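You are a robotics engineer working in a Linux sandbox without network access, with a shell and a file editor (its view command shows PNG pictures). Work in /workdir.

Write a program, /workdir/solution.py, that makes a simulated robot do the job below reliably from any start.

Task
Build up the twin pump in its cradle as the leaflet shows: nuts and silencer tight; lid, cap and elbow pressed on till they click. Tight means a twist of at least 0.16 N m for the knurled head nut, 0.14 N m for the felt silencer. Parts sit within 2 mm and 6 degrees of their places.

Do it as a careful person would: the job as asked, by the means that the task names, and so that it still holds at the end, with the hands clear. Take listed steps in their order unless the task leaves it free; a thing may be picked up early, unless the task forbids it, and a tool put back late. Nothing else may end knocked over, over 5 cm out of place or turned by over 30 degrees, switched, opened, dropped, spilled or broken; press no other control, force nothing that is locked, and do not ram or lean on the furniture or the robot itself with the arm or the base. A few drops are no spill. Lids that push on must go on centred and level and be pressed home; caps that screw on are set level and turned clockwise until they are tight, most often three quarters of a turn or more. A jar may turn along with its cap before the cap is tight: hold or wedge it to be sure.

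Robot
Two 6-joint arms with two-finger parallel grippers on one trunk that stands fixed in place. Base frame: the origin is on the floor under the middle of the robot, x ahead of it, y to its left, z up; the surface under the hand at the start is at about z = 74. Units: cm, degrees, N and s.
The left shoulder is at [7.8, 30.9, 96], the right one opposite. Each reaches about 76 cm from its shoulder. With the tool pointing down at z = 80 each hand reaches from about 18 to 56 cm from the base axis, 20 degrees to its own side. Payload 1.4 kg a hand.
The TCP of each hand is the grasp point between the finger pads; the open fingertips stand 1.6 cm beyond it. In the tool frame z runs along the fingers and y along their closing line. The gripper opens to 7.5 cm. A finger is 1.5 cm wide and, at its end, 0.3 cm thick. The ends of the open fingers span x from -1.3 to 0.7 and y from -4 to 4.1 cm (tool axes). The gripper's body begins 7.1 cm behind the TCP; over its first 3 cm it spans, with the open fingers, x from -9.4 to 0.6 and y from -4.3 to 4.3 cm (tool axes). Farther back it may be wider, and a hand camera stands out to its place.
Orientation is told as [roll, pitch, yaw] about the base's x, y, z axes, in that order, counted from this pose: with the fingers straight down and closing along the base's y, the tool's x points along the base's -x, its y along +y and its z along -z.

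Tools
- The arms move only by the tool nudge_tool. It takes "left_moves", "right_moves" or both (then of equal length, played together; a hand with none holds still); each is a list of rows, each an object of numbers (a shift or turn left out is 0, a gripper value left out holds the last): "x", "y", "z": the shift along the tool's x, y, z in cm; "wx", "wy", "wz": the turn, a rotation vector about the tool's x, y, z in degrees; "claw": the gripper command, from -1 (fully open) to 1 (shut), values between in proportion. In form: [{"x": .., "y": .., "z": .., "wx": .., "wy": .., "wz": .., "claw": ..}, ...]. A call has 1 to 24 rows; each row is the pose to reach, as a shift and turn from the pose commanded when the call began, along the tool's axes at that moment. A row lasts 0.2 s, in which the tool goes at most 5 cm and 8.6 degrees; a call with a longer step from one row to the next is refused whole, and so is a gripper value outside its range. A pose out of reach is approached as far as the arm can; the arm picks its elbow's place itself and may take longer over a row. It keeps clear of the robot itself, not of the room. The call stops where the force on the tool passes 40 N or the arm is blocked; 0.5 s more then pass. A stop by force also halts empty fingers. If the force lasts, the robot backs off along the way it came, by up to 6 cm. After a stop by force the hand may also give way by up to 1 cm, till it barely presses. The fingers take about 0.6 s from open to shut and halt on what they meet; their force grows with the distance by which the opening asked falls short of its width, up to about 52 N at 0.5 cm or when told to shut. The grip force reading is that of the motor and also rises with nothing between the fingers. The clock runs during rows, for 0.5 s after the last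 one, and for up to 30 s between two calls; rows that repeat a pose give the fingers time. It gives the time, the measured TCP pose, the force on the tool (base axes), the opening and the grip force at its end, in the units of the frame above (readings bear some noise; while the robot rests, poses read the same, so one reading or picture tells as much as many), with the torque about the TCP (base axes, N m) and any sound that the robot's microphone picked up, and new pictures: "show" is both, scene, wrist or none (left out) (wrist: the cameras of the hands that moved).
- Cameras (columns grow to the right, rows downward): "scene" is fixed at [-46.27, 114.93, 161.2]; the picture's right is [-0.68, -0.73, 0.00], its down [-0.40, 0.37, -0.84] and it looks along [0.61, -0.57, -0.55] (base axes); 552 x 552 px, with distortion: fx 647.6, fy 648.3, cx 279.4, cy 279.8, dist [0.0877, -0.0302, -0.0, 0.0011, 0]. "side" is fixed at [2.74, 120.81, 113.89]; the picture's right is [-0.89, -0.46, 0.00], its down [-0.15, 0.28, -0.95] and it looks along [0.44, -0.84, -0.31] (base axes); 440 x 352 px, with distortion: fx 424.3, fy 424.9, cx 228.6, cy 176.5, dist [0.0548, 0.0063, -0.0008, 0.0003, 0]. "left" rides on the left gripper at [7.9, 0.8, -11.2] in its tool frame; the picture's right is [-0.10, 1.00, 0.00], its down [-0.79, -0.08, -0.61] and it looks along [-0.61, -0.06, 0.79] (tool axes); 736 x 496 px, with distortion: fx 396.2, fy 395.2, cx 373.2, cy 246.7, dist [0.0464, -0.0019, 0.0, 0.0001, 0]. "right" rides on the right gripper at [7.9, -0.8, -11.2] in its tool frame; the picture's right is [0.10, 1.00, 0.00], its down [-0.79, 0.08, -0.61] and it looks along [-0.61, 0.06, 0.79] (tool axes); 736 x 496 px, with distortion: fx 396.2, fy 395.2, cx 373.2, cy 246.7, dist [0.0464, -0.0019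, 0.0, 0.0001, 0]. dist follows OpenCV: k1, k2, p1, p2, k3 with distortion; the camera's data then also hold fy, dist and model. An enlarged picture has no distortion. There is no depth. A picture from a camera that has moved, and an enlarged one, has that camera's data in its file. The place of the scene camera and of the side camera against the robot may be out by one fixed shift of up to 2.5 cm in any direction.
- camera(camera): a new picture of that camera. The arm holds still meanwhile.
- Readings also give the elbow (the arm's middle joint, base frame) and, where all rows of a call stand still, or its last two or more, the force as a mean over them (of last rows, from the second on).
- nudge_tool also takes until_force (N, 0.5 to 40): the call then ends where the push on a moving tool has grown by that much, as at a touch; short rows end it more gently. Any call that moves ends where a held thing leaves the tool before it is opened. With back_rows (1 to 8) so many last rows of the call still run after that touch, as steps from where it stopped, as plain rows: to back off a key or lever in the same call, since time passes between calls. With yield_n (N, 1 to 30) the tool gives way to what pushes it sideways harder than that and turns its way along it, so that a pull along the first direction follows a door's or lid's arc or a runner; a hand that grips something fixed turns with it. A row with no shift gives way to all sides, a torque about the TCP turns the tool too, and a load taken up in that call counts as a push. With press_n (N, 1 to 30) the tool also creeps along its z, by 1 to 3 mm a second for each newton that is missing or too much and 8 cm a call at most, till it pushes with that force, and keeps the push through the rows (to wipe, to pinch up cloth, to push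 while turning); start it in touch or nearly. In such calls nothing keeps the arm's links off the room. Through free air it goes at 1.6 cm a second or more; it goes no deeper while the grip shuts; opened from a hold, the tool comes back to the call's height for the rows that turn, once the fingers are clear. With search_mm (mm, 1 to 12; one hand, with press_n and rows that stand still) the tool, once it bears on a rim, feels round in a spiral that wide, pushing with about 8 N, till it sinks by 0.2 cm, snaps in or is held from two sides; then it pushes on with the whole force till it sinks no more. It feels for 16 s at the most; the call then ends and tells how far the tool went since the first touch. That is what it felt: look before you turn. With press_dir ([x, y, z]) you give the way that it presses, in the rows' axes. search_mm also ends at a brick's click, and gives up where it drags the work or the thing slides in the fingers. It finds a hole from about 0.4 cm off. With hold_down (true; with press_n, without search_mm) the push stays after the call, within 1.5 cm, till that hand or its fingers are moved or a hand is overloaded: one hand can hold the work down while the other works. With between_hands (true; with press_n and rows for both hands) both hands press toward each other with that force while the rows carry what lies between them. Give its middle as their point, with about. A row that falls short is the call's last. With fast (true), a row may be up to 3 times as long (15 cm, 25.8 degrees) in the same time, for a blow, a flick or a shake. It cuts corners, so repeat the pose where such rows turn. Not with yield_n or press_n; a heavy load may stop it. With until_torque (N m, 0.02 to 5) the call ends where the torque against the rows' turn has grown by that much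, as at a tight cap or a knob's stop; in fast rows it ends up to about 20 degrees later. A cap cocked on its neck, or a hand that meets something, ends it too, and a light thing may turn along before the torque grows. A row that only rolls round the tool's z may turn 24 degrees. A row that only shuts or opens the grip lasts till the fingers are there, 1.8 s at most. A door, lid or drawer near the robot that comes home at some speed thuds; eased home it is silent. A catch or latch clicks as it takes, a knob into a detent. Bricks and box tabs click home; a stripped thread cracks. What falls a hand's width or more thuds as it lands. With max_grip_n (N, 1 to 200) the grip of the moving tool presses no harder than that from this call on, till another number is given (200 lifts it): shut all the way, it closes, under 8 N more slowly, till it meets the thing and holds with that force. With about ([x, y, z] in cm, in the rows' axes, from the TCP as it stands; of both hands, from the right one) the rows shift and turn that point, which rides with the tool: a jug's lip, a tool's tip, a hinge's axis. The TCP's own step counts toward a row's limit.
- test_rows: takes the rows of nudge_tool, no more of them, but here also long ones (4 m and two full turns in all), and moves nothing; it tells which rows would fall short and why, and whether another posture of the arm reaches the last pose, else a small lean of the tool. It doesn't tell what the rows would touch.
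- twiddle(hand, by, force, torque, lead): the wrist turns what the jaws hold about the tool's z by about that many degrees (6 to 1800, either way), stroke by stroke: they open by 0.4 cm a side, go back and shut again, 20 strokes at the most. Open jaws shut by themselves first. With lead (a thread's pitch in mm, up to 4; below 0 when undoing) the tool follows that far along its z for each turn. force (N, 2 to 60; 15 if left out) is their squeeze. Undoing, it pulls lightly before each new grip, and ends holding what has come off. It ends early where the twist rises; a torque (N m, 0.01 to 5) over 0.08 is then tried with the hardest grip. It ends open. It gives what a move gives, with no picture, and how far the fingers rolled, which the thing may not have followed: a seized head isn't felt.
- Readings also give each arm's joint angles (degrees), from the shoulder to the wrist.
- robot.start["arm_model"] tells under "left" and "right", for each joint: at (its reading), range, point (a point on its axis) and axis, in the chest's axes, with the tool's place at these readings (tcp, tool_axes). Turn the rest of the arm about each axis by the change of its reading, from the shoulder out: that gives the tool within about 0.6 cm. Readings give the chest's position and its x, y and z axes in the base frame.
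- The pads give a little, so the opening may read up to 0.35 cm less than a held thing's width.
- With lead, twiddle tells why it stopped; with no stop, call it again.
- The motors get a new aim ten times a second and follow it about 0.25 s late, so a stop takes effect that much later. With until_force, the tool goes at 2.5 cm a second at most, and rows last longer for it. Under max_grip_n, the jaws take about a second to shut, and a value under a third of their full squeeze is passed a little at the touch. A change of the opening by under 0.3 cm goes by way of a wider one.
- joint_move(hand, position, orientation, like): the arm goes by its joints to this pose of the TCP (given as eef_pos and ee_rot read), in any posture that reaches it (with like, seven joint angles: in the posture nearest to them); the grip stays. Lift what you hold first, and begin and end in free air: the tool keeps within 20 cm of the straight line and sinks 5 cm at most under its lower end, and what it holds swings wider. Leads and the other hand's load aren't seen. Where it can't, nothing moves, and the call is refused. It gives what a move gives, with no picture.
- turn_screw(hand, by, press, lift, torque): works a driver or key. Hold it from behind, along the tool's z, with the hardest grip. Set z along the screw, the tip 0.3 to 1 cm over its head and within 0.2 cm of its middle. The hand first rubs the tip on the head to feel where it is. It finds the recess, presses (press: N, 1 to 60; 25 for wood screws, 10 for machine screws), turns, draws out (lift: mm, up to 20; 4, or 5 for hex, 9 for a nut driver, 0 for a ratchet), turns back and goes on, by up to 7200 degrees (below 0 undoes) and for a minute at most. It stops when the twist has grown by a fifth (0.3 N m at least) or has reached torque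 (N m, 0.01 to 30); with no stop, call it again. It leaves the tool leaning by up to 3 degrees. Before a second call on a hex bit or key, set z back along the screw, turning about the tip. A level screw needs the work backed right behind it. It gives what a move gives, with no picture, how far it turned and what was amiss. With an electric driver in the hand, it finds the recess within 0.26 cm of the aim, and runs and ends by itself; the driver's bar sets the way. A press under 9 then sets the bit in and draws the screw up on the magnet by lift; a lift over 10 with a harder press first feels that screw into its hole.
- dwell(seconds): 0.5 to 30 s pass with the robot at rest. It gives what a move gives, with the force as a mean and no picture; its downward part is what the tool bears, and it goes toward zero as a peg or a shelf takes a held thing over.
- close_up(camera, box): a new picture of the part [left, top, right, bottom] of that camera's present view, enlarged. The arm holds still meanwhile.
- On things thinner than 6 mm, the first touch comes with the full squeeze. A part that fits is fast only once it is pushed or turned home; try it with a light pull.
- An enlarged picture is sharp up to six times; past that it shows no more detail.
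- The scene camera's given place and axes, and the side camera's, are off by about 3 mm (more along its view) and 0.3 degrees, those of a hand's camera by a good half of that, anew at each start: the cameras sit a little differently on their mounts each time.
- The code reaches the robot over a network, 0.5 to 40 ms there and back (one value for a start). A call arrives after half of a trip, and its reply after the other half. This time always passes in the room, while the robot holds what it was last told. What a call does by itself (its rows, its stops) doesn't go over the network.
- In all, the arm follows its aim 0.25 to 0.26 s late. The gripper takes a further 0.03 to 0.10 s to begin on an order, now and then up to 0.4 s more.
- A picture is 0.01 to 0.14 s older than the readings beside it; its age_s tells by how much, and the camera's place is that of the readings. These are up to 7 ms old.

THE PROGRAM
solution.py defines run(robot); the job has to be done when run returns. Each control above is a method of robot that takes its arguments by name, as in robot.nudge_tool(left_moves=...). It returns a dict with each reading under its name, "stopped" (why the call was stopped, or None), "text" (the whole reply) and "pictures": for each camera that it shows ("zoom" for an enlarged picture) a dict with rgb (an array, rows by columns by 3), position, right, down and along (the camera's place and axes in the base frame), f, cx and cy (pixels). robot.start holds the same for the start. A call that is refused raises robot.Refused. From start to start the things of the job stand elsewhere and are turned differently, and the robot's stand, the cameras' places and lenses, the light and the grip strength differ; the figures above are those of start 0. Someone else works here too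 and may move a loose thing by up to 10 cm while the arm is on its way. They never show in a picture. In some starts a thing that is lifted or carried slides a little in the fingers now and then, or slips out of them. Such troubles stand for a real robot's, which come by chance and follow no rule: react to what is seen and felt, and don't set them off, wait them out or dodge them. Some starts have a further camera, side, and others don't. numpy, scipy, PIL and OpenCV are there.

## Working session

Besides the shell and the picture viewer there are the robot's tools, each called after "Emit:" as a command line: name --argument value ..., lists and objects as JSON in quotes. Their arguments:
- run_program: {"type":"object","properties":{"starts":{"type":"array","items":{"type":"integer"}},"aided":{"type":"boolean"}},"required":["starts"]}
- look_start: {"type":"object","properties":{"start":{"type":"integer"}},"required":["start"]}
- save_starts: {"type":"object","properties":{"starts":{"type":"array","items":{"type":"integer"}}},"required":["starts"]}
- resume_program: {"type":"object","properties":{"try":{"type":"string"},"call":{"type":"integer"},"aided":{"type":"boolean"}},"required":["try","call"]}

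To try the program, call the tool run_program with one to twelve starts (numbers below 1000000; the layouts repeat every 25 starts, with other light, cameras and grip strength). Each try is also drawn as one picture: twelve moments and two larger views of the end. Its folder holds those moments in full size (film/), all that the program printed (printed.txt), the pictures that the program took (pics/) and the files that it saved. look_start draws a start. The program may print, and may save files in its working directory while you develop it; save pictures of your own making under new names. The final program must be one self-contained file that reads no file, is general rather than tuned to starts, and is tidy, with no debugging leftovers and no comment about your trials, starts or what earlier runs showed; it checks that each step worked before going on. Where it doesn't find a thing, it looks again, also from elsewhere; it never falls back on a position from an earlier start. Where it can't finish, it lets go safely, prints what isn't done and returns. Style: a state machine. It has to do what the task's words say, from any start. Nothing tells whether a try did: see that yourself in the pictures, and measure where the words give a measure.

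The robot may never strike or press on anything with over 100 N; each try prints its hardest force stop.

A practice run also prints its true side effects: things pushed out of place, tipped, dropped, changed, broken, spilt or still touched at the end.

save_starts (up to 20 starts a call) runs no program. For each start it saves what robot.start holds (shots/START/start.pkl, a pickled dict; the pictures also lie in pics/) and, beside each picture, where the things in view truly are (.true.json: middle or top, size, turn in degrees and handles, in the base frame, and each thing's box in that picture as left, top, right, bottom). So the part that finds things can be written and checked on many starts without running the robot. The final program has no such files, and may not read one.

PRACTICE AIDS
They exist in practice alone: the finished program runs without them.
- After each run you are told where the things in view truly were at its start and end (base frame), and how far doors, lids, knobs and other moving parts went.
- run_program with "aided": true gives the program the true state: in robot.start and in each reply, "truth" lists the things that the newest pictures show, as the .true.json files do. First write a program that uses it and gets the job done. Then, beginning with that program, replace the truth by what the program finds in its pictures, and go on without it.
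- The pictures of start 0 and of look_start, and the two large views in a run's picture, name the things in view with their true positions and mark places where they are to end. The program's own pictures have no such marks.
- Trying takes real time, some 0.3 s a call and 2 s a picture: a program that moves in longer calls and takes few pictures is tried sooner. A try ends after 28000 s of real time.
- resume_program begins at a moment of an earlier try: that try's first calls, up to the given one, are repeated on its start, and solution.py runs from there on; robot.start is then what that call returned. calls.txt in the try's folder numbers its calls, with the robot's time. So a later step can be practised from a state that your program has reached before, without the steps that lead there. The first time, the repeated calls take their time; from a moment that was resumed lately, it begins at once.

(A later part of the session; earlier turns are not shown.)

```bash
cd /workdir && cat src/c_parts.py src/d_arm.py src/e_route.py
```

```text
# ---------------------------------------------------------------- the hand, the pump and its parts

def camera_mount(side):
    """The hand camera's pose in the tool frame, as built."""
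    mirror = 1 if side == "left" else -1
    axes = [[-0.0985 * mirror, 0.9951, 0], [-0.7874, -0.078 * mirror, -0.6116], [-0.6085, -0.0608 * mirror, 0.7912]]
    return pose([7.9, 0.8 * mirror, -11.25], Rotation.from_matrix(np.transpose(axes)).as_matrix())


def hand_balls(side, width):
    """Centres and radii of balls that fill the hand, in the tool frame. The fingers' ends come first."""
    balls = []
    for z, back, thick in ((1.3, -0.8, 0.32), (0.7, -1.3, 0.42), (0.0, -1.8, 0.53), (-0.8, -2.4, 0.65),
                           (-1.7, -3.1, 0.9), (-2.7, -3.9, 1.3), (-3.9, -4.9, 1.8), (-5.4, -7.8, 2.4)):
        radius = thick / 2
        for x in np.linspace(0.65 - radius, back + radius, int((0.65 - back - thick) / max(radius, 0.45)) + 2):
            balls += [(x, sign * (width / 2 + radius), z, radius + 0.02 * (1.3 - z)) for sign in (-1, 1)]
    reach = max(4.4, width / 2 + 2.6) - 1.1
    balls += [(x, y, -7.9, 1.6) for x in np.linspace(-8.3, 0.1, 5) for y in np.linspace(-reach, reach, 5)]
    balls += [(-4.4, 0, z, 3.5) for z in (-11, -14, -17, -20)] + [(-8.2, 0, -10.5, 2.2)]
    camera = camera_mount(side) @ [0, 0, -1.2, 1]
    balls += [(*np.interp(k, [0, 7], [0, 1]) * (camera[:3] - [-1, 0, -13]) + [-1, 0, -13], 1.0) for k in range(7)]
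    balls.append((*camera[:3], 1.75))
    balls = np.array(balls)
    return balls[:, :3], balls[:, 3]


def hand_cover(width):
    """The solids of the hand that stand in its camera's view, in the tool frame."""
    shape = Shape()
    finger = np.array([(0.6, 0, 1.55), (-0.8, 0, 1.4), (0.6, 0.33, 1.55), (-0.8, 0.33, 1.4), (0.72, 0, -6),
                       (0.72, 2.4, -5.4), (-4.8, 0, -3.8), (-7.8, 0, -5.6), (-7.8, 2.4, -5.6)]) + [0, width / 2, 0]
    shape.solid(finger[:7].tolist() + [(-4.8, width / 2 + 2.0, -5.6)]).solid(finger[4:])
    shape.solid((finger[:7] * [1, -1, 1]).tolist() + [(-4.8, -width / 2 - 2.0, -5.6)]).solid(finger[4:] * [1, -1, 1])
    return shape.prism(outline(10.6, 11 + 0.4 * width, 0, (-4.1, 0)), -10, -6.4)


def finger_shape(side, width):
    """The edges of the fingers and their carriages, in the tool frame."""
    mirror, half = 1 if side == "left" else -1, width / 2
    shape = Shape()
    for sign in (-1, 1):
        back = (-4.743, 0.096, -3.788) if sign < 0 and half > 3 else (-3.553, 0.064, -2.256)
        for corners in ([(0.587, 0.296, 1.379), (0.649, 0.722, -1.274)], [(0.649, 0.722, -1.274), (0.719, 2.325, -5.353)],
                        [(0.437, -0.012, 1.479), (-0.777, -0.012, 1.32)], [(-0.777, -0.012, 1.32), back],
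                        [(0.587, 0.03, 1.479), (0.587, 0.15, 1.479)], [(0.587, 0.15, 1.479), (0.587, 0.27, 1.479)]):
            shape.line((np.array(corners) + [0, half, 0]) * [1, sign * mirror, 1])
    shape.line([(1.145, mirror * (-half - 0.4), -6.574), (1.145, mirror * (-half - 2.0), -6.574)])
    return shape.line([(1.119, mirror * max(half - 3.1, 0.5 - half), -6.756), (1.119, mirror * (half - 0.6), -6.756)])


def leaflet_shape():
    corners = [(0, -21, 1.0), (0, 21, 1.0), (14.9, 21, 27.0), (14.9, -21, 27.0)]
    shape = Shape(0.8)
    for k in range(4):
        shape.line([corners[k - 1], corners[k]])
    return shape.solid(corners + [(x, y, 0) for x in (0, 22) for y in (-21, 21)])


# ---------------------------------------------------------------- the arms

class Chain:
    """The links of one arm. All methods take any number of postures at once."""

    UPPER, FORE, BEND, WRIST, HAND, ASIDE = 26.4, 25.23, 13.77, 7.39, 16.64, 4.39
    LOW = np.array([-148.0, -88.0, BEND + 4, -88.0, 2.0, -118.0])
    HIGH = np.array([173.0, 118.0, 175.0, 88.0, 178.0, 118.0])

    def __init__(self, side):
        self.sign = 1.0 if side == "right" else -1.0
        self.foot = np.array([6.0, -30.0 * self.sign, 96.0])

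    def forward(self, joints):
        """The places and the axes of the joints, and the tool's pose."""
        swing, lift, elbow, nod, sway, roll = np.radians(np.moveaxis(np.asarray(joints, float), -1, 0))[..., None]
        out = np.cos(swing) * [1, 0, 0] + np.sin(swing) * [0, self.sign, 0]
        across = np.cross(UP, out)

        def lean(angle):
            return np.sin(angle) * out + np.cos(angle) * UP
        pitch = lift + elbow + nod
        shoulder = self.foot + 2 * out
        middle = shoulder + self.UPPER * lean(lift)
        wrist = middle + self.FORE * lean(lift + elbow - np.radians(self.BEND))
        knuckle = wrist + self.WRIST * lean(pitch)
        z = lean(pitch) * np.sin(sway) + across * self.sign * np.cos(sway)
        flat = lean(pitch + np.pi / 2)
        x = flat * np.cos(roll) + np.cross(z, flat) * self.sign * np.sin(roll)
        tool = np.zeros(z.shape[:-1] + (4, 4))
        tool[..., :3, :] = np.stack([x, np.cross(z, x), z, knuckle + self.HAND * z + self.ASIDE * x], -1)
        tool[..., 3, 3] = 1
        places = np.stack([shoulder - 2 * out, shoulder, middle, wrist, knuckle, knuckle], -2)
        axes = np.stack([self.sign * np.cross(out, across), across, across, across, self.sign * flat, self.sign * z], -2)
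        return places, axes, tool

    def tool(self, joints):
        return self.forward(joints)[2]

    def solve(self, tool):
        """The joint angles for a pose of the tool; out of reach, the elbow is straight."""
        x, z = tool[..., :3, 0], tool[..., :3, 2]
        knuckle = tool[..., :3, 3] - self.HAND * z - self.ASIDE * x - self.foot
        out = unit(knuckle * [1, 1, 0])
        pitch = np.arctan2((z * out).sum(-1), z[..., 2]) % (2 * np.pi)
        sway = np.arcsin(np.clip((z * np.cross(UP, out)).sum(-1), -1, 1))
        far = (knuckle * out).sum(-1) - 2 - self.WRIST * np.sin(pitch)
        high = knuckle[..., 2] - self.WRIST * np.cos(pitch)
        fold = (far ** 2 + high ** 2 - self.UPPER ** 2 - self.FORE ** 2) / (2 * self.UPPER * self.FORE)
        fold = np.arccos(np.clip(fold, -1, 1))
        lift = np.arctan2(far, high) - np.arctan2(self.FORE * np.sin(fold), self.UPPER + self.FORE * np.cos(fold))
        elbow = fold + np.radians(self.BEND)
        flat = out * np.cos(pitch)[..., None] - UP * np.sin(pitch)[..., None]
        roll = np.arctan2((x * np.cross(z, flat)).sum(-1), (x * flat).sum(-1))
        return np.degrees(np.stack([self.sign * np.arctan2(out[..., 1], out[..., 0]), lift, elbow, pitch - lift - elbow,
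                                    np.pi / 2 - self.sign * sway, self.sign * roll], -1))

    def slack(self, joints):
        """Degrees left to the nearest joint limit."""
        return np.minimum(joints - self.LOW, self.HIGH - joints).min(-1)

    def rates(self, joints, point):
        """How a point that rides with the tool shifts and turns for each joint's degree, in base axes."""
        places, axes, _ = self.forward(joints)
        return np.r_[np.radians(np.cross(axes, point - places)).T, axes.T]

    def torques(self, joints):
        """The torque of the arm's weight on each joint, in N m."""
        places, axes, tool = self.forward(joints)
        hand = tool[..., :3, :] @ [-2, 0, -12, 1]
        masses = ((places[..., 1:3, :].mean(-2), 1.0, 2), (places[..., 2:4, :].mean(-2), 1.0, 3),
                  (places[..., 4, :], 0.6, 4), (hand, 0.7, 6))
        return sum((np.cross(where[..., None, :] - places, -0.098 * mass * UP) * axes).sum(-1) * (np.arange(6) < count)
                   for where, mass, count in masses)


class Gauge:
    """Kalman filter of how the true arms differ from their readings, and of where the pump stands.

    Per arm it holds the joints' zero errors and their give under load, a step of the arm's foot,
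    a step of the tool, and a further step of the tool that holds only near the present posture.
    """

    ZERO, GIVE, FOOT, TOOL, LOCAL = (slice(6 * k, 6 * k + 6) for k in range(5))
    PUMP = slice(60, 66)
    LOCAL_DOUBT = np.array([0.06, 0.06, 0.06, 0.2, 0.2, 0.2])

    def __init__(self):
        doubt = np.r_[[2.6] * 6, 0.01, 0.12, 0.25, 0.5, 0.5, 0.4, 0.15, 0.15, 0.15, 0.3, 0.6, 0.2,
                      0.08, 0.08, 0.12, 0.25, 0.25, 0.25, self.LOCAL_DOUBT]
        state = np.zeros(30)
        state[self.GIVE] = 0.0, 0.03, 0.1, 0.6, 1.0, 0.4
        self.state = np.r_[state, state, np.zeros(6)]
        self.doubt = np.diag(np.r_[doubt, doubt, np.full(6, 1e-3)] ** 2)
        self.pump_origin = None

    @property
    def pump(self):
        return self.pump_origin @ step(self.state[self.PUMP])

    def place_pump(self, where):
        self.pump_origin = where
        self.state[self.PUMP] = 0
        self.doubt[self.PUMP, :] = self.doubt[:, self.PUMP] = 0
        self.doubt[self.PUMP, self.PUMP] = spread([2, 2, 0.15], [0.1, 0.1, 4])

    def learn(self, rows, total, offset, left):
        """Takes in a result `offset` with covariance `left`, where `total` was its covariance beforehand."""
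        gain = self.doubt @ rows.T @ np.linalg.inv(total)
        self.state += gain @ offset
        self.doubt -= gain @ (total - left) @ gain.T
        self.doubt = (self.doubt + self.doubt.T) / 2

    def fade(self, first, keep):
        """Lets the local step of the arm whose states begin at `first` fade after a move."""
        local = np.arange(first + self.LOCAL.start, first + self.LOCAL.stop)
        self.state[local] *= keep
        self.doubt[local, :] *= keep
        self.doubt[:, local] *= keep
        self.doubt[local, local] += (1 - keep ** 2) * self.LOCAL_DOUBT ** 2


class Arm:
    """One arm: its readings, its true pose, and moves that allow for the friction in its joints."""

    OPEN = 7.5
    FRICTION = np.array([0.3, 0.8, 0.6, 0.55, 0.55, 0.55])
    PLAY = np.array([0.15, 0.03, 0.0, 0.0, 0.08, 0.03])
    SUBSETS = np.array(list(itertools.product((0.0, 1.0), repeat=6)))

    def __init__(self, robot, side, gauge):
        self.robot, self.side, self.gauge = robot, side, gauge
        self.chain = Chain(side)
        self.first = 0 if side == "left" else 30
        self.mount = camera_mount(side)
        self.lags = np.array([-self.FRICTION, self.FRICTION])
        self.joints = None
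        self.take(robot.start)
        self.aim = self.joints.copy()
        self.held = None
        # The joints' errors are known to all but cancel at the fingertips.
        posture = np.array([0.0, 26.0, 94.0, 60.0, 90.0, 0.0])
        rows = self.sensitivity(posture)[:3]
        miss = step_of(inverse(self.true(posture)) @ shifted(self.chain.tool(posture), -0.4 * UP))[:3]
        total, noise = rows @ gauge.doubt @ rows.T, 0.3 ** 2 * np.eye(3)
        share = total @ np.linalg.inv(total + noise)
        gauge.learn(rows, total, share @ miss, share @ noise)

    # -- readings and true poses

    def take(self, reply):
        turned = Rotation.from_euler("xyz", reply[self.side + "_ee_rot"], degrees=True).as_matrix()
        joints = self.chain.solve(pose(reply[self.side + "_eef_pos"], turned @ DOWNWARD))
        if self.joints is not None:
            self.gauge.fade(self.first, 0.95 * np.exp(-norm(joints - self.joints) / 25))
        self.joints = joints
        self.width = float(reply[self.side + "_width"])
        self.force = np.array(reply[self.side + "_wrist_force"], float)
        self.reply = reply

    def errors(self, part):
        return self.gauge.state[self.first:self.first + 30][part]

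    def foot_step(self):
        foot = pose(self.chain.foot)
        return foot @ step(self.errors(Gauge.FOOT)) @ inverse(foot)

    def bend(self, joints):
        return self.errors(Gauge.ZERO) + self.errors(Gauge.GIVE) * self.chain.torques(joints)

    def true(self, joints):
        """The tool's true pose at these readings."""
        return self.foot_step() @ self.chain.tool(joints + self.bend(joints)) @ step(
            self.errors(Gauge.TOOL) + self.errors(Gauge.LOCAL))

    def joints_for(self, tool):
        """The readings at which the tool truly has this pose."""
        links = self.chain.solve(inverse(self.foot_step()) @ tool @ inverse(
            step(self.errors(Gauge.TOOL) + self.errors(Gauge.LOCAL))))
        return links - self.bend(links - self.errors(Gauge.ZERO))

    def slack(self, joints):
        return np.minimum(self.chain.slack(joints), (joints + self.bend(joints))[..., 2] - Chain.LOW[2])

    @property
    def links(self):
        """The readings less the play in the gears."""
        return self.joints - self.PLAY * np.clip((self.aim - self.joints) / 0.3, -1, 1)

    @property
    def tool(self):
        return self.true(self.links)

    @property
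    def camera(self):
        return self.tool @ self.mount

    def sensitivity(self, joints):
        """How the tool's true pose, as a step in its own frame, changes with the gauge's states."""
        tool = self.true(joints)
        rates = np.kron(np.eye(2), tool[:3, :3].T) @ self.chain.rates(joints + self.bend(joints), tool[:3, 3])
        rows = np.zeros((6, len(self.gauge.state)))
        rows[:, self.first:self.first + 30] = np.c_[
            rates, rates * self.chain.torques(joints), adjoint(inverse(tool) @ pose(self.chain.foot)), np.eye(6), np.eye(6)]
        return rows

    # -- moves

    def claw(self, width):
        return float(np.clip(1 - 2 * width / self.OPEN, -1, 1))

    def send(self, aims, width=None, **options):
        """Plays these joint aims as rows of one call."""
        back = inverse(self.chain.tool(self.aim))
        rows = [dict(zip(("x", "y", "z", "wx", "wy", "wz"), map(float, step_of(back @ tool))))
                for tool in self.chain.tool(np.array(aims))]
        if width is not None:
            rows = [dict(row, claw=self.claw(width)) for row in rows]
        self.take(self.robot.nudge_tool(**{self.side + "_moves": rows}, **options))
        self.aim = np.array(aims[-1])
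        if self.reply["stopped"] or np.abs(self.aim - self.joints).max() > 6:
            self.aim = self.joints.copy()
        return self.reply

    def leads(self, change):
        """How far the aims must run ahead for the joints to make this change against their friction."""
        leads = np.where(change > 0, self.lags[1], self.lags[0])
        return np.where(np.abs(change) > 0.08, leads, self.aim - self.joints)

    def learn_lags(self, change):
        lag = self.aim - self.joints
        for k in np.flatnonzero(np.abs(change) > 0.4):
            row = int(change[k] > 0)
            self.lags[row, k] += 0.3 * np.clip(lag[k] - self.lags[row, k], -0.5, 0.5)

    def follow(self, path, pace=4.0, width=None, **options):
        """Moves through these readings, gently at both ends, at `pace` cm a row at most. False if stopped."""
        path = np.r_[[self.joints], path]
        tools = self.chain.tool(path)
        shifts = np.linalg.norm(np.diff(tools[:, :3, 3], axis=0), axis=1)
        turns = Rotation.from_matrix(tools[:-1, :3, :3].transpose(0, 2, 1) @ tools[1:, :3, :3]).magnitude()
        run = np.r_[0, np.cumsum(np.maximum(shifts / pace, np.degrees(turns) / min(1.7 * pace + 1, 6.5)) + 1e-6)]
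        count = int(np.ceil(run[-1] + 1.0))
        speeds = np.minimum(np.minimum(np.arange(count), np.arange(count)[::-1]) + 0.5, 1.0)
        marks = np.r_[0, np.cumsum(speeds)] * run[-1] / speeds.sum()
        stations = np.stack([np.interp(marks, run, column) for column in path.T], 1)
        aims, turning, leads = [], stations[0].copy(), self.aim - self.joints
        change = np.zeros(6)
        for station in stations[1:]:
            moved = np.abs(station - turning) > 0.08
            change = np.where(moved, np.where((station - turning) * change > 0, change, 0) + station - turning, change)
            turning = np.where(moved, station, turning)
            leads = leads + np.clip(np.where(change == 0, leads, self.leads(np.sign(change))) - leads, -1.0, 1.0)
            aims.append(station + leads)
        aims[-1] = stations[-1] + np.where(change == 0, leads, self.leads(np.sign(change)))
        aims = self.short_rows(aims)
        for first in range(0, len(aims), 24):
            if self.send(aims[first:first + 24], width, **options)["stopped"]:
                return False
        return True

    def short_rows(self, aims):
        """Splits rows that would be refused as too long."""
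        rows, last = [], self.aim
        for aim in aims:
            move = step_of(inverse(self.chain.tool(last)) @ self.chain.tool(aim))
            count = int(max(norm(move[:3]) / 4.7, norm(move[3:]) / 8.2)) + 1
            rows += [last + (aim - last) * k / count for k in range(1, count + 1)]
            last = aim
        return rows

    def line(self, start, goal):
        """The readings along a straight move of the tool."""
        shift, turned = goal[:3, 3] - start[:3, 3], turn_of(goal[:3, :3] @ start[:3, :3].T)
        count = int(max(norm(shift) / 0.6, norm(turned) / 3)) + 1
        return self.joints_for(np.array([pose(start[:3, 3] + shift * k / count, turn(turned * k / count) @ start[:3, :3])
                                         for k in range(1, count + 1)]))

    def glide(self, goal, pace=1.5, **options):
        """Moves the tool straight to a true pose."""
        return self.follow(self.line(self.tool, goal), pace, **options)

    def miss(self, goal, point):
        """What is left to go, in base axes, at a point of the tool."""
        tool = self.tool
        return np.r_[carry(goal, point) - carry(tool, point), turn_of(goal[:3, :3] @ tool[:3, :3].T)]

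    def best_change(self, miss, point, scales):
        """The change of the joints that best removes the miss, sparing joints whose jerks would do more harm."""
        rates = self.chain.rates(self.joints, carry(self.chain.tool(self.joints), point)) / scales[:, None]
        used = rates * self.SUBSETS[:, None, :]
        changes = np.linalg.solve(used.transpose(0, 2, 1) @ used + 0.02 * np.eye(6),
                                  (used.transpose(0, 2, 1) @ (miss / scales))[..., None])[..., 0]
        costs = ((changes @ rates.T - miss / scales) ** 2).sum(1) + self.SUBSETS @ (0.1 ** 2 * (rates ** 2).sum(0))
        return changes[np.argmin(costs[1:]) + 1]

    def creep(self, goal, point, scales, rows=1, free=True):
        """One small move toward a true pose."""
        change = self.best_change(self.miss(goal, point), point, scales)
        before, way = self.joints, np.sign(change)
        aim = self.joints + change + self.leads(way) + self.PLAY * way - (self.joints - self.links)
        aim = np.where(way * (aim - self.aim) < np.abs(change) * 0.6, self.aim + 0.6 * change, aim)
        aim = np.where(way == 0, self.aim, aim)
        start = aim - change
        self.send(self.short_rows([start + change * k / rows for k in range(1, rows + 1)]))
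        if free:
            self.learn_lags(self.joints - before)

    def settle(self, goal, point=(0, 0, 0), across=0.06, along=0.12, angle=1.0, tries=8):
        """Brings a point of the tool to its place in free air, within these bounds. True if it got there."""
        scales = np.array([across, across, along, angle, angle, angle])
        for attempt in range(tries + 1):
            miss = self.miss(goal, point) / scales
            if max(norm(miss[:2]), abs(miss[2]), norm(miss[3:])) < 1 + 0.08 * attempt:
                return True
            if attempt < tries:
                self.creep(goal, point, scales)
        return False

    def grip(self, width, rows=1, **options):
        return self.send([self.aim] * rows, width, **options)

    # -- pictures

    def picture(self):
        return View(self.robot.camera(camera=self.side)["pictures"][self.side])

    def close_up(self, lens, points, least=150):
        """An enlarged picture of these points of the camera's frame."""
        pixels = lens.project(points).clip(0, lens.size - 1)
        size = np.minimum(max((np.ptp(pixels, axis=0) / lens.size).max() * 1.1, least / lens.size[0]), 1) * lens.size
        corner = np.clip((pixels.min(0) + pixels.max(0) - size) / 2, 0, lens.size - size)
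        box = [int(value) for value in np.r_[corner, corner + size]]
        return View(self.robot.close_up(camera=self.side, box=box)["pictures"]["zoom"])


# ---------------------------------------------------------------- room to move

class Space:
    """The room that an arm has among obstacles, with a given opening and load."""

    ROOMY = 1.5

    def __init__(self, arm, obstacles, width, load=None):
        self.arm, self.obstacles = arm, obstacles
        self.centres, self.radii = hand_balls(arm.side, width)
        self.low = self.centres[:, 2] > -0.5
        if load is not None:
            self.centres = np.r_[self.centres, load]
            self.radii = np.r_[self.radii, np.zeros(len(load))]
            self.low = np.r_[self.low, np.ones(len(load), bool)]

    def gaps(self, joints, enough=ROOMY, graze=0.0):
        """The narrowest gap at each posture. Fingertips and load may come `graze` nearer to the table."""
        tools = self.arm.true(joints)
        centres = self.centres @ tools[:, :3, :3].transpose(0, 2, 1) + tools[:, None, :3, 3]
        places, axes, _ = self.arm.chain.forward(joints)
        motor = -self.arm.chain.sign * axes[:, 4]
        links = [places[:, 2] + share * (places[:, 3] - places[:, 2]) for share in (0.3, 0.5, 0.7, 0.85, 1.0)]
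        links += [places[:, 3:5].mean(1), places[:, 4] + 3.5 * motor, places[:, 4] + 6.5 * motor]
        centres = np.concatenate([centres, np.stack(links, 1)], 1)
        radii = np.r_[self.radii, np.full(len(links), 4.6)]
        above = centres[..., 2] - radii - TABLE + graze * np.r_[self.low, np.zeros(len(links))]
        return np.minimum(self.obstacles.gaps(centres, radii, enough), above).min(1)

    def route(self, start, goal):
        """Readings along a clear way between two postures, or None."""
        ends = np.array([start, goal])
        end_gaps = np.minimum(self.gaps(ends), self.ROOMY)
        end_places = self.arm.chain.tool(ends)[:, :3, 3]

        def leg(a, b):
            count = int(np.abs((b - a) * [1.0, 1.0, 0.8, 0.5, 0.4, 0.3]).max() / 1.2) + 1
            return a + np.outer(np.arange(1, count + 1) / count, b - a)

        def clear(joints):
            away = np.linalg.norm(self.arm.chain.tool(joints)[:, None, :3, 3] - end_places, axis=2)
            need = np.minimum((end_gaps - 0.15 + 0.15 * away).min(1), self.ROOMY - 0.01)
            return (self.gaps(joints) >= need) & (self.arm.slack(joints) > 0)

        if clear(leg(start, goal)).all():
            return leg(start, goal)
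        random = np.random.default_rng(0)
        for count, wander in ((60, 1.0), (150, 1.6)):
            nodes = start + np.outer(random.uniform(-0.5, 1.5, count).clip(0, 1), goal - start)
            change = random.normal(size=(count, 6)) * [4, 0, 9, 6, 4, 8] * wander
            change[:, 1] = -random.uniform(2, 32 * wander, count)
            change[:, 3] -= change[:, 1] * random.uniform(0.3, 1, count) + change[:, 2]
            nodes = nodes + change
            raised = np.array([shifted(tool, UP * rise) for tool in self.arm.true(ends) for rise in (2, 4, 7, 11, 16)])
            nodes = np.r_[self.arm.joints_for(raised), nodes]
            nodes = nodes[self.arm.slack(nodes) > 3]
            nodes = np.r_[ends, nodes[clear(nodes)]]
            lengths = np.linalg.norm((nodes[:, None] - nodes) * [1.0, 1.0, 0.8, 0.5, 0.4, 0.3], axis=2) + 4
            lengths[0, 1] = lengths[1, 0] = np.inf
            checked = set()
            for _ in range(4 * count):
                total, before = dijkstra(np.where(np.isfinite(lengths), lengths, 0), indices=1, return_predecessors=True)
                if not np.isfinite(total[0]):
                    break
                stops = [0]
                while stops[-1] != 1:
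                    stops.append(before[stops[-1]])
                for a, b in zip(stops, stops[1:]):
                    if (a, b) not in checked and not clear(leg(nodes[a], nodes[b])).all():
                        lengths[a, b] = lengths[b, a] = np.inf
                        break
                    checked.add((a, b))
                else:
                    return np.concatenate([leg(nodes[a], nodes[b]) for a, b in zip(stops, stops[1:])])
        return None
```

```bash
cd /workdir && cat protos.py load.py scratch/collect.py scratch/dims2.py scratch/room.py
```

```text
from load import *
D={}
def proto(**dims):
    def deco(f): D[f.__name__]=(f,dims); return f
    return deco
class NS:
    def __init__(s,d): s.__dict__.update(d)
def make(name,dims=None): return D[name][0](NS(dims or D[name][1]))
@proto(cx=6.2,cy=11.0,cz=0.8,dl=8.8,dw=5.6,dr=1.0,dz=10.7,dz0=10.1,hr=1.87,sx=3.4,sr=0.295,tz=18.3,tr=0.165,sz=17.9,pr=2.2,pz=13.27,pr2=2.0,cupx=6.0,cupz=10.05,cupr=1.83,cupi=1.55,cupiz=9.8,cupb=7.2,
       tx=-4.5,tl=1.03,tw=2.41,tzz=10.37,br=0.22,bz=10.5,bs=0.8,bx=-4.5,bl=3.6,bw=4.0,boxz=9.85,boxb=7.0,kx=4.21,kl=2.43,kw=2.58,kz=1.71,scr=0.46,scz=1.0,scx=5.19,scy=10.0)
def pump(d):
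    s=Shape(0.3)
    s.prism(outline(2*d.cx,2*d.cy),0,d.cz).loop(outline(2*d.cx,2*d.cy),d.cz)
    s.solid([[4.3*np.cos(a),y,5.6+4.3*np.sin(a)] for a in np.arange(16)*np.pi/8 for y in (-9.6,9.6)])
    for y in (-6,6):
        o=outline(d.dl,d.dw,d.dr,(0,y)); s.prism(o,d.dz0,d.dz).loop(o,d.dz).ring(d.hr,d.dz,(0,y))
        s.prism(circle(d.pr,(0,y),20),12.3,d.pz).ring(d.pr,d.pz,(0,y)).ring(d.pr2,d.pz,(0,y))
        for x in (-1,1):
            s.column(d.sr,d.dz+.3,d.sz,(x*d.sx,y)).ring(d.tr,d.tz,(x*d.sx,y))
            s.ring(d.scr,d.scz,(x*d.scx,y/6*d.scy))
            s.loop(outline(d.kl,d.kw,0,(x*d.kx,y)),d.kz)
    s.column(d.cupr,d.cupb,d.cupz,(d.cupx,0)).ring(d.cupr,d.cupz,(d.cupx,0))
    o=outline(d.bl,d.bw,0,(d.bx,0)); s.prism(o,d.boxb,d.boxz).loop(o,d.boxz)
    s.loop(outline(d.tl,d.tw,0,(d.tx,0)),d.tzz)
    for k in (-1,0,1): s.ring(d.br,d.bz,(d.tx,k*d.bs))
    return s
def finger_cover(width):
    s=Shape()
    for g in (-1,1):
        pts=[(x,g*(width/2+y),z) for x,y,z in [(.6,0,1.55),(-.8,0,1.4),(.6,.33,1.55),(-.8,.33,1.4),(.72,0,-6),(.72,2.4,-5.4),(-4.8,0,-3.8),(-5,0,-6),(-5,2.4,-6)]]
        s.solid(pts)
    s.prism(outline(10.6,11+width*.4,0,(-4.1,0)),-10,-6.5)
    return s
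def mount(side):
    g=1 if side=='left' else -1
    return pose([7.9,.8*g,-11.3],Rotation.from_matrix(np.array([[-.0985*g,.9951,0],[-.7874,-.078*g,-.6116],[-.6085,-.0608*g,.7912]]).T).as_matrix())
def joint_fit(name,fits,dims,fixed=(),rounds=((3,2),(2,2),(1.3,3)),sig=0.25):
    """refits dims + each fit's pose"""
    dims=dict(dims); keys=[k for k in dims if k not in fixed]; d0=np.array([dims[k] for k in keys])
    for blur,n in rounds:
      for _ in range(n):
        base=make(name,dims); pert=[make(name,{**dims,k:dims[k]+1e-4}) for k in keys]
        H=np.eye(len(keys))/sig**2; g=H@(d0-[dims[k] for k in keys]); back=[]
        for f in fits:
            f.shape=base; eye=inverse(f.pose)[:3,3]; P,T=base.edges(eye); seen=carry(f.pose,P)
            k=(seen[:,2]>2)&f.view.holds(f.view.project(seen))&~base.hides(eye,P)
            if f.cover is not None: k&=~f.cover.hides(np.zeros(3),seen,.06)
            px,n_,mv=f.linearise(f.pose,P[k],T[k]); rows=np.einsum('ni,nij->nj',n_,mv)
            Jd=[]
            for p in pert:
                Q=p.edges(eye)[0]; Jd.append((((Q-P)[k]/1e-4)*rows[:,:3]).sum(1) if len(Q)==len(P) else np.zeros(k.sum()))
            Jd=np.array(Jd).T
            pl,w=f.view.peaks(px,n_,int(3*blur+3),base.contrast); m=w*np.exp(-.5*(pl/blur)**2); sh=m/(m.sum(1,keepdims=True)+.15)
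            W=sh.sum(1)/blur**2; r=(sh*pl).sum(1)/blur**2; K=np.linalg.inv(f.doubt)
            A=rows.T@(rows*W[:,None])+K; B=rows.T@(Jd*W[:,None]); b=rows.T@r-K@step_of(inverse(f.guess)@f.pose)
            Ai=np.linalg.inv(A); H=H+Jd.T@(Jd*W[:,None])-B.T@Ai@B; g=g+Jd.T@r-B.T@Ai@b; back.append((Ai,B,b))
            f.power=np.median(w.max(1)); f.score=float(np.minimum(m.max(1)/.6,1).mean())
        dx=np.linalg.solve(H,g)*1.3
        for k,v in zip(keys,dx): dims[k]+=v
        for f,(Ai,B,b) in zip(fits,back): f.pose=f.pose@step(Ai@(b-B@dx))
    sd=np.sqrt(np.diag(np.linalg.inv(H)))
    for f in fits: f.shape=make(name,dims)
    print(name,', '.join('%s=%.3f%s'%(k,dims[k],'?' if s>.03 else '') for k,s in zip(keys,sd)))
    return dims
def read_pose(o,side): return pose(o[side+'_eef_pos'],Rotation.from_euler('xyz',o[side+'_ee_rot'],degrees=True).as_matrix()@np.diag([-1,1,-1]))
WID=[7.5,1]
@proto(xa=.587,za=1.479,ta=.296,xb=-.777,zb=1.32,yb=-.012,ya=-.012,xk=.649,tk=.722,zk=-1.274,xs=.719,ts=2.325,zs=-5.353,xd=-4.743,yd=0.096,zd=-3.788,xc=1.145,zc=-6.574,xq=1.119,zq=-6.756)
def fingers(d):
    s=Shape(.25); w=WID[0]/2
    for g in (-1,1):
        def P(x,y,z): return (x,g*(w+y)*WID[1],z)
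        s.line([P(d.xa,d.ta,d.za-.1),P(d.xk,d.tk,d.zk)]).line([P(d.xk,d.tk,d.zk),P(d.xs,d.ts,d.zs)])
        if w>1.2:
            s.line([P(d.xa-.15,d.ya,d.za),P(d.xb,d.yb,d.zb)]).line([P(d.xb,d.yb,d.zb),P(d.xd,d.yd,d.zd)] if g<0 and w>3 else [P(d.xb,d.yb,d.zb),P(.7*d.xd+.3*d.xb,.7*d.yd+.3*d.yb,.7*d.zd+.3*d.zb)])
        s.spacing=.05; s.line([P(d.xa,0.03,d.za),P(d.xa,d.ta-.03,d.za)]); s.spacing=.25
    m=WID[1]
    s.line([(d.xc,m*(-w-.4),d.zc),(d.xc,m*(-w-2.0),d.zc)])
    s.line([(d.xq,m*max(w-3.1,-w+.5),d.zq),(d.xq,m*(w-.6),d.zq)])
    return s

@proto(l=8.8,w=5.6,r=1.0,h=1.0,hx=3.4,hr=.36,py=1.1,pr=.35,gx=.98,gr=.16,gz=1.55,tz=1.7,tr=.07)
def plate(d):
    s=Shape(.25); s.block(outline(d.l,d.w,d.r),0,d.h)
    for k in (-1,1):
        s.ring(d.hr,d.h,(k*d.hx,0)).ring(d.pr,d.h,(0,k*d.py)).post(d.gr,(k*d.gx,0,d.h+.12),(k*d.gx,0,d.h+.42)).ring(d.tr,d.tz,(k*d.gx,0))
    return s
@proto(l=8.8,w=5.6,r=1.0,h=.3,hx=3.4,hr=.36,wl=4.4,ww=3.4,wr=.3)
def gasket(d):
    s=Shape(.25); s.block(outline(d.l,d.w,d.r),0,d.h).loop(outline(d.wl,d.ww,d.wr),d.h)
    for k in (-1,1): s.ring(d.hr,d.h,(k*d.hx,0))
    return s
@proto(l=8.8,w=5.6,r=1.02,h=2.19,hx=3.4,hr=.33,by=1.4,br=.8,bi=.53,bz=2.2,biz=1.95,sy=1.4,sr=.7,si=.48,sz=2.2,siz=2.0)
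def head(d):
    s=Shape(.25); s.block(outline(d.l,d.w,d.r),0,d.h)
    for k in (-1,1): s.ring(d.hr,d.h,(k*d.hx,0))
    s.ring(d.br,d.bz,(0,-d.by)).ring(d.sr,d.sz,(0,d.sy))
    s.solids=[]; s.prism(outline(d.l,d.w,d.r),0,1.9); s.ring(d.bi,d.biz,(0,-d.by)).ring(d.si,d.siz,(0,d.sy))
    return s
@proto(l=3.4,w=1.15,r=.25,h=.78,hx=1.0,hr=.24,wl=3.0,ww=1.0,wz=.2,sl=2.85,sw=.8,sz=.25)
def reed(d):
    s=Shape(.15); s.block(outline(d.l,d.w,d.r),0,d.h).loop(outline(d.ww,d.wl,d.ww/2-.01),d.wz).loop(outline(d.sw,d.sl,d.sw/2-.01),d.sz)
    for k in (-1,1): s.ring(d.hr,d.h,(k*d.hx,0))
    return s
@proto(r=2.5,ro=2.48,ri=2.22,h=3.2)
def sleeve(d):
    return Shape(.25).column(d.r,0,d.h).ring(d.r,0).ring(d.ro,d.h).ring(d.ri,d.h)
@proto(r=1.04,rt=1.03,ri=.325,h=1.4,z0=.3)
def nut(d):
    return Shape(.12).column(d.r,d.z0,d.h).ring(d.r,d.z0).ring(d.rt,d.h).ring(d.ri,d.h)
@proto(r=1.5,h=6.5,rt=1.45,rd=1.12,zd=6.6,b0=2.9,b1=4.5)
def capacitor(d):
    return Shape(.2).column(d.r,0,d.h).ring(d.r,0.05).ring(d.rt,d.h).ring(d.rd,d.zd).ring(d.r+.01,d.b0).ring(d.r+.01,d.b1)
@proto(r=1.75,h=2.0,rt=1.73,zs=.8)
def cap(d):
    return Shape(.15).column(d.r,0,d.h).ring(d.r,0).ring(d.rt,d.h)
@proto(l=3.4,w=3.9,h=1.1,r=.1,lb=3.4,wb=3.9,rb=.4)
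def lid(d):
    s=Shape(.2,7).prism(outline(d.l,d.w,d.r),0,d.h).loop(outline(d.l,d.w,d.r),d.h).loop(outline(d.lb,d.wb,d.rb),0)
    return s
@proto(r=1.6,z0=2.3,z1=5.2,h=5.6,rf=1.12,rd=.29,rn=.78,zn=.7,rs=.42,r0=1.5,rt=1.62,zt=5.0)
def silencer(d):
    s=Shape(.15).column(d.r,d.z0+.1,d.z1).ring(d.r0,d.z0).ring(d.rf,d.h).ring(d.rd,d.h).column(d.rn,d.zn,d.z0).column(d.rs,0,d.zn).ring(d.rs,0).ring(d.rt,d.zt)
    return s.solid(np.r_[at_height(circle(d.r,(0,0),20),d.z1),at_height(circle(1.3,(0,0),20),d.h)])
@proto(a=1.55,z0=.75,h=2.8,r=.2,tz=2.05,tr=.66,c0=1.8,c1=2.1,cr=.76,ci=.4,rs=.46)
def elbow(d):
    s=Shape(.12).block(outline(d.a,d.a,d.r),d.z0,d.h).column(d.rs,0,d.z0)
    for x,y in outline(d.a-.06,d.a-.06): s.line([(x,y,d.z0+.1),(x,y,d.h-.1)])
    s.post(d.tr,(0,-d.a/2,d.tz),(0,-d.c0,d.tz))
    def ring(r,y): c=circle(r); return np.c_[c[:,0],np.full(len(c),-y),c[:,1]+d.tz]
    s.line(ring(d.cr,d.c0),True).line(ring(d.cr,d.c1),True).line(ring(d.ci,d.c1),True).post(d.cr,(0,-d.c0,d.tz),(0,-d.c1,d.tz))
    return s.solid(np.r_[ring(d.cr,d.c0),ring(d.cr,d.c1)][::3]).solid(np.r_[ring(d.tr,.6),ring(d.tr,d.c0)][::3])
@proto(y=4.4,r=.467,z=3.9,b=1.07,rl=.467,hl=20.07,hw=3.24,hz=1.15,hy=8.41,hr=.556)
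def pipe(d):
    s=Shape(.2)
    s.post(d.r,(0,-d.y+d.b,d.z),(0,d.y-d.b,d.z)).solid([(d.r*np.cos(a),y,d.z+d.r*np.sin(a)) for a in np.arange(12)*np.pi/6 for y in (-d.y,d.y)])
    for k in (-1,1):
        s.column(d.rl,d.hz,d.z-d.b,(0,k*d.y))
        P=[(0,k*(d.y-d.b+d.b*np.cos(a)),d.z-d.b+d.b*np.sin(a)) for a in np.linspace(0,np.pi/2,4)]
        for a,b in zip(P,P[1:]): s.post(d.r,a,b)
        s.ring(d.hr,d.hz,(0,k*d.hy))
    return s.loop(outline(d.hw,d.hl,.2),d.hz)
@proto(cx=6.2,cy=11.0,cz=0.8,dl=8.8,dw=5.6,dr=1.0,dz=10.7,hr=1.87,sx=3.4,sr=0.295,tz=18.3,tr=0.165,sz=17.9,pr=2.2,pz=13.0,pr2=2.0,pz2=13.27,cupx=6.0,cupz=10.05,cupr=1.83,cupi=1.58,cupiz=9.9,
       tx=-4.5,tl=1.03,tw=2.41,tzz=10.37,br=0.22,bz=10.5,bs=0.8,bx=-4.5,bl=3.4,bw=4.0,boxz=9.5,gx=-4.5,gl=2.9,gw=3.5,gz=10.1,kx=4.21,kl=2.43,kw=2.58,kz=1.71,scr=0.46,scz=1.0,scx=5.19,scy=10.0,nr=.36,nz=13.7)
def pump2(d):
    s=Shape(0.3)
    s.prism(outline(2*d.cx,2*d.cy),0,d.cz).loop(outline(2*d.cx,2*d.cy),d.cz)
    s.solid([[4.3*np.cos(a),y,5.6+4.3*np.sin(a)] for a in np.arange(16)*np.pi/8 for y in (-9.6,9.6)])
    for y in (-6,6):
        o=outline(d.dl,d.dw,d.dr,(0,y)); s.prism(o,10.1,d.dz).loop(o,d.dz).ring(d.hr,d.dz,(0,y))
        s.prism(circle(d.pr,(0,y),20),12.3,d.pz).ring(d.pr,d.pz,(0,y)).ring(d.pr2,d.pz2,(0,y)).ring(d.nr,d.nz,(0,y))
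        for x in (-1,1):
            s.column(d.sr,d.dz+.3,d.sz,(x*d.sx,y)).ring(d.tr,d.tz,(x*d.sx,y))
            s.ring(d.scr,d.scz,(x*d.scx,y/6*d.scy))
            s.loop(outline(d.kl,d.kw,0,(x*d.kx,y)),d.kz)
    s.post(d.cupr,(d.cupx,0,7.4),(d.cupx,0,d.cupz)).prism(circle(d.cupr,(d.cupx,0),20),7.2,9.85).ring(d.cupr,d.cupz,(d.cupx,0)).ring(d.cupi,d.cupiz,(d.cupx,0))
    o=outline(d.bl,d.bw,0,(d.bx,0)); s.prism(o,7,d.boxz).loop(o,d.boxz)
    o=outline(d.gl,d.gw,0,(d.gx,0)); s.prism(o,9,d.gz).loop(o,d.gz)
    s.loop(outline(d.tl,d.tw,0,(d.tx,0)),d.tzz)
    for k in (-1,0,1): s.ring(d.br,d.bz,(d.tx,k*d.bs))
    return s
"""dev: loads src modules into one namespace"""
import glob,os,pickle,sys,time,json
for _f in sorted(glob.glob('/workdir/src/*.py')):
    exec(compile(open(_f).read(),_f,'exec'),globals())
def overlay(fit,where=None,img=None,col=None,scale=1):
    where=fit.pose if where is None else where
    img=cv2.resize(fit.view.rgb,None,fx=scale,fy=scale,interpolation=cv2.INTER_CUBIC) if img is None else img
    P,T=fit.visible(where)
    if len(P):
        px,n,_=fit.linearise(where,P,T); pl,w=fit.view.peaks(px,n,5,fit.shape.contrast); ok=(w*np.exp(-.5*(pl/1.2)**2)).max(1)>0.25
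        for p,o in zip(px,ok):
            cv2.circle(img,tuple(int(round(((v+.5)*scale-.5)*8)) for v in p),9,col or ((0,255,255) if o else (255,0,255)),-1,cv2.LINE_AA,3)
    return img
def sheet(imgs,out,cols=2,scale=1.0,labels=None):
    imgs=[cv2.resize(i,None,fx=scale,fy=scale,interpolation=cv2.INTER_AREA) for i in imgs]
    h=max(i.shape[0] for i in imgs); w=max(i.shape[1] for i in imgs)
    W=np.zeros((h*((len(imgs)+cols-1)//cols),w*cols,3),np.uint8)
    for k,i in enumerate(imgs):
        y,x=(k//cols)*h,(k%cols)*w; W[y:y+i.shape[0],x:x+i.shape[1]]=i
        if labels: cv2.putText(W,str(labels[k]),(x+3,y+14),0,.45,(255,255,0),1,cv2.LINE_AA)
    cv2.imwrite(out,W[...,::-1])
np.set_printoptions(precision=2,suppress=True,linewidth=170)
import sys; sys.path[:0]=['/workdir/scratch','/workdir']
from protos import *
EXTRA={2:dict(silencer=(32.8,45.3),cap=(30.9,55.9),lid=(46,-14.4),elbow=(55,13.7))}
def sight(arm,view,shape,where,own,pump=False,cover=None,keep=3,tries=1500):
    g=arm.gauge; A=adjoint(inverse(where)@arm.tool); rows=-A@arm.sensitivity(arm.links)
    if pump: rows[:,Gauge.PUMP]=np.eye(6)
    total=rows@g.doubt@rows.T+own
    f=Fit(view,shape,inverse(arm.camera)@where,total,cover).run(keep,tries)
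    f.rows,f.total=rows,total
    return f
def accept(arm,f):
    arm.gauge.learn(f.rows,f.total,step_of(inverse(f.guess)@f.pose),np.linalg.inv(np.linalg.inv(f.total)+f.info))
def run(robot):
    g=Gauge(); arms={s:Arm(robot,s,g) for s in ('left','right')}
    tr=robot.start['truth']; tr=tr['things'] if isinstance(tr,dict) else tr
    st=int(os.getcwd().split('start')[-1])
    from room import truth,centre
    os.chdir('/workdir'); tr=truth(st); C=centre(st); os.chdir(glob.glob('/workdir/runs/*_start%d'%st) and sorted(glob.glob('/workdir/runs/*_start%d'%st))[-1])
    g.place_pump(pose(C)); P=make('pump')
    things=[(t['name'],np.array(t['centre']),t['yaw'],t['size']) for t in tr]
    sv=View(robot.start['pictures']['scene']); f=Fit(sv,P,inverse(sv.stated)@pose(C),spread(1.5,.3)).run(4,2500); cam=pose(C)@inverse(f.pose)
    ex=dict(EXTRA.get(st,{}))
    if st==4:
        for n,u,h in (('cap',(208,340),1),('silencer',(326,443),2.8),('lid',(430,205),.6),('elbow',(431,236),1.5)):
            r=cam[:3,:3]@sv.rays([u])[0]; ex[n]=(cam[:3,3]+r*(74+h-cam[2,3])/r[2])[:2]
    for n,p in ex.items():
        h=dict(cap=2,silencer=5.6,lid=1.3,elbow=3.2)[n]; things.append((n,np.r_[p,74+h/2],0,[5,5,h]))
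    obs=Shape().add(P,pose(C)).add(leaflet_shape(),pose(C+[22,-31,0])).prism(outline(24.5,87,0,(4.2,0)),79,86).prism(outline(4,300,0,(C[0]+50,0)),70,200)
    for n,c,y,s in things: obs.add(Shape().prism(outline(s[0]+1,s[1]+1),0,c[2]+s[2]/2-74+.3),pose([c[0],c[1],74],yaw=y))
    rng=np.random.default_rng(st); out=[]
    def views(arm,target,dist,n=400):
        sp=Space(arm,obs,7.5); T=[]
        for _ in range(n):
            R=turn([0,0,rng.uniform(-150,150)])@turn([rng.uniform(-20,20),-rng.uniform(-30,40),0])@DOWNWARD
            d=R@unit(np.array([-.5,0,.866])); T.append(pose(target-d*dist-R@arm.mount[:3,3],R))
        T=np.array(T); q=arm.joints_for(T); k=arm.slack(q)>5; q=q[k]
        return q[sp.gaps(q,2.5)>2] if len(q) else q
    def go(arm,q):
        p=Space(arm,obs,7.5).route(arm.joints,q)
        return p is not None and arm.follow(p)
    for side,arm in arms.items():
        lens=arm.picture(); cov=Shape().add(hand_cover(7.5),inverse(arm.mount))
        f=Fit(lens,finger_shape(side,arm.width),inverse(arm.mount),adjoint(arm.mount)@spread(.12,.25)@adjoint(arm.mount).T).run(2,500); arm.mount=inverse(f.pose)
        for q in views(arm,C+[0,0,8],30 if side=='left' else 42,1500)[:3]:
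            if not go(arm,q): continue
            f=sight(arm,arm.picture(),P,g.pump,spread(.01,.05),True,cov,4,2500); print(side,'pump %.2f'%f.score,step_of(inverse(f.guess)@f.pose))
            if f.score>.6: accept(arm,f)
        done={}
        for n,c,y,s in things:
            if (c[1]>12)!=(side=='left') or done.get(n,0)>=1: continue
            done[n]=1
            Q=views(arm,c,20 if s[1]>6 else 17,1500)
            if len(Q)<4: Q=views(arm,c,25,1500)
            if not len(Q): continue
            dirs=unit(carry(np.eye(4),(arm.true(Q)@arm.mount)[:,:3,3])-c); ch=[int(np.argmax(dirs[:,2]))]
            while len(ch)<(3 if n not in ex else 5): ch.append(int(np.argmax(np.min([np.linalg.norm(dirs-dirs[k],axis=1) for k in ch],0))))
            for k in ch:
                if not go(arm,Q[k]): print('no way',n); continue
                r=max(s)*.62+.5; box=c+np.array(list(itertools.product((-r,r),(-r,r),(-s[2]/2,s[2]/2))))*[.8,.8,1]
                v=arm.close_up(lens,carry(inverse(arm.camera),box),123)
                out.append(dict(name=n,centre=c,yaw=y,size=s,camera=arm.camera,mount=arm.mount,pic=dict(rgb=v.rgb,f=v.focal[0],fy=v.focal[1],cx=v.centre[0],cy=v.centre[1],position=[0,0,0],right=[1,0,0],down=[0,1,0],along=[0,0,1])))
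        go(arm,arm.joints_for(pose([22,52 if side=='left' else -52,102],leaning(50 if side=='left' else -50,5))))
    pickle.dump((out,g.pump,C),open('log.pkl','wb')); print(step_of(inverse(pose(C))@g.pump))
from protos import *
fits=[]; P=make('pump2')
for st in (1,4,12,17):
    C,log=pickle.load(open('runs/007_start%d/log.pkl'%st,'rb'))
    for o in log:
        if 'zoom' in o.get('pictures',{}) and o.get('side') in('left','right'):
            v=View(o['pictures']['zoom']); side=o['side']; T=v.stated@inverse(mount(side)); A=adjoint(inverse(pose(C))@T)
            f=Fit(v,P,inverse(v.stated)@pose(C),A@spread(.5,3)@A.T,Shape().add(hand_cover(7.5),inverse(mount(side)))).run(4,2500)
            if f.score>.6: fits.append(f)
print(len(fits),np.round([f.score for f in fits],2))
joint_fit('pump2',fits,D['pump2'][1],fixed=('sx','dz','sz'),rounds=((2.5,3),(1.5,4)))
print(np.round([f.score for f in fits],2))
sheet([overlay(f) for f in fits[:4]],'/tmp/h.png',2)
from protos import *
def truth(s):
    th={}
    for f in glob.glob('shots/%d/pics/*.true.json'%s):
        for t in json.load(open(f))['things']: th[(t['name'],tuple(t['centre']))]=t
    return list(th.values())
def centre(s):
    p=[t for t in truth(s) if 'pipe' in t['name']][0]['centre']; return np.array([p[0]+14,p[1],74.])
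if __name__=='__main__':
  imgs=[]
  for s in (3,6,9,13,19,8):
    d=pickle.load(open('shots/%d/start.pkl'%s,'rb')); v=View(d['pictures']['scene']); C=centre(s)
    f=Fit(v,make('pump'),inverse(v.stated)@pose(C),spread(1.5,.3)).run(4,2500)
    W=f.pose@inverse(pose(C)); img=cv2.resize(v.rgb,None,fx=1,fy=1)
    def ln(P,c=(0,255,255),off=0):
        q=v.project(carry(W,np.array(P,float)+off))
        for a,b in zip(q,np.roll(q,1,0)): cv2.line(img,tuple(a.astype(int)),tuple(b.astype(int)),c,1,cv2.LINE_AA)
    ln([(26,-9,0),(22,-51,0),(35.5,-51.5,27),(40,-11,27)],off=C)
    ln([(13,40,89),(13,-40,89),(-10,-40,89),(-10,40,89)],(255,0,255)); ln([(13,40,89),(13,-40,89),(13,-40,84),(13,40,84)],(255,0,255))
    ln([(-26,70,0),(-26,-65,0),(48,-65,0),(48,70,0)],(255,255,0),C)
    imgs.append(img); print(s,f.score)
  sheet(imgs,'/tmp/h.png',3,.9)
```

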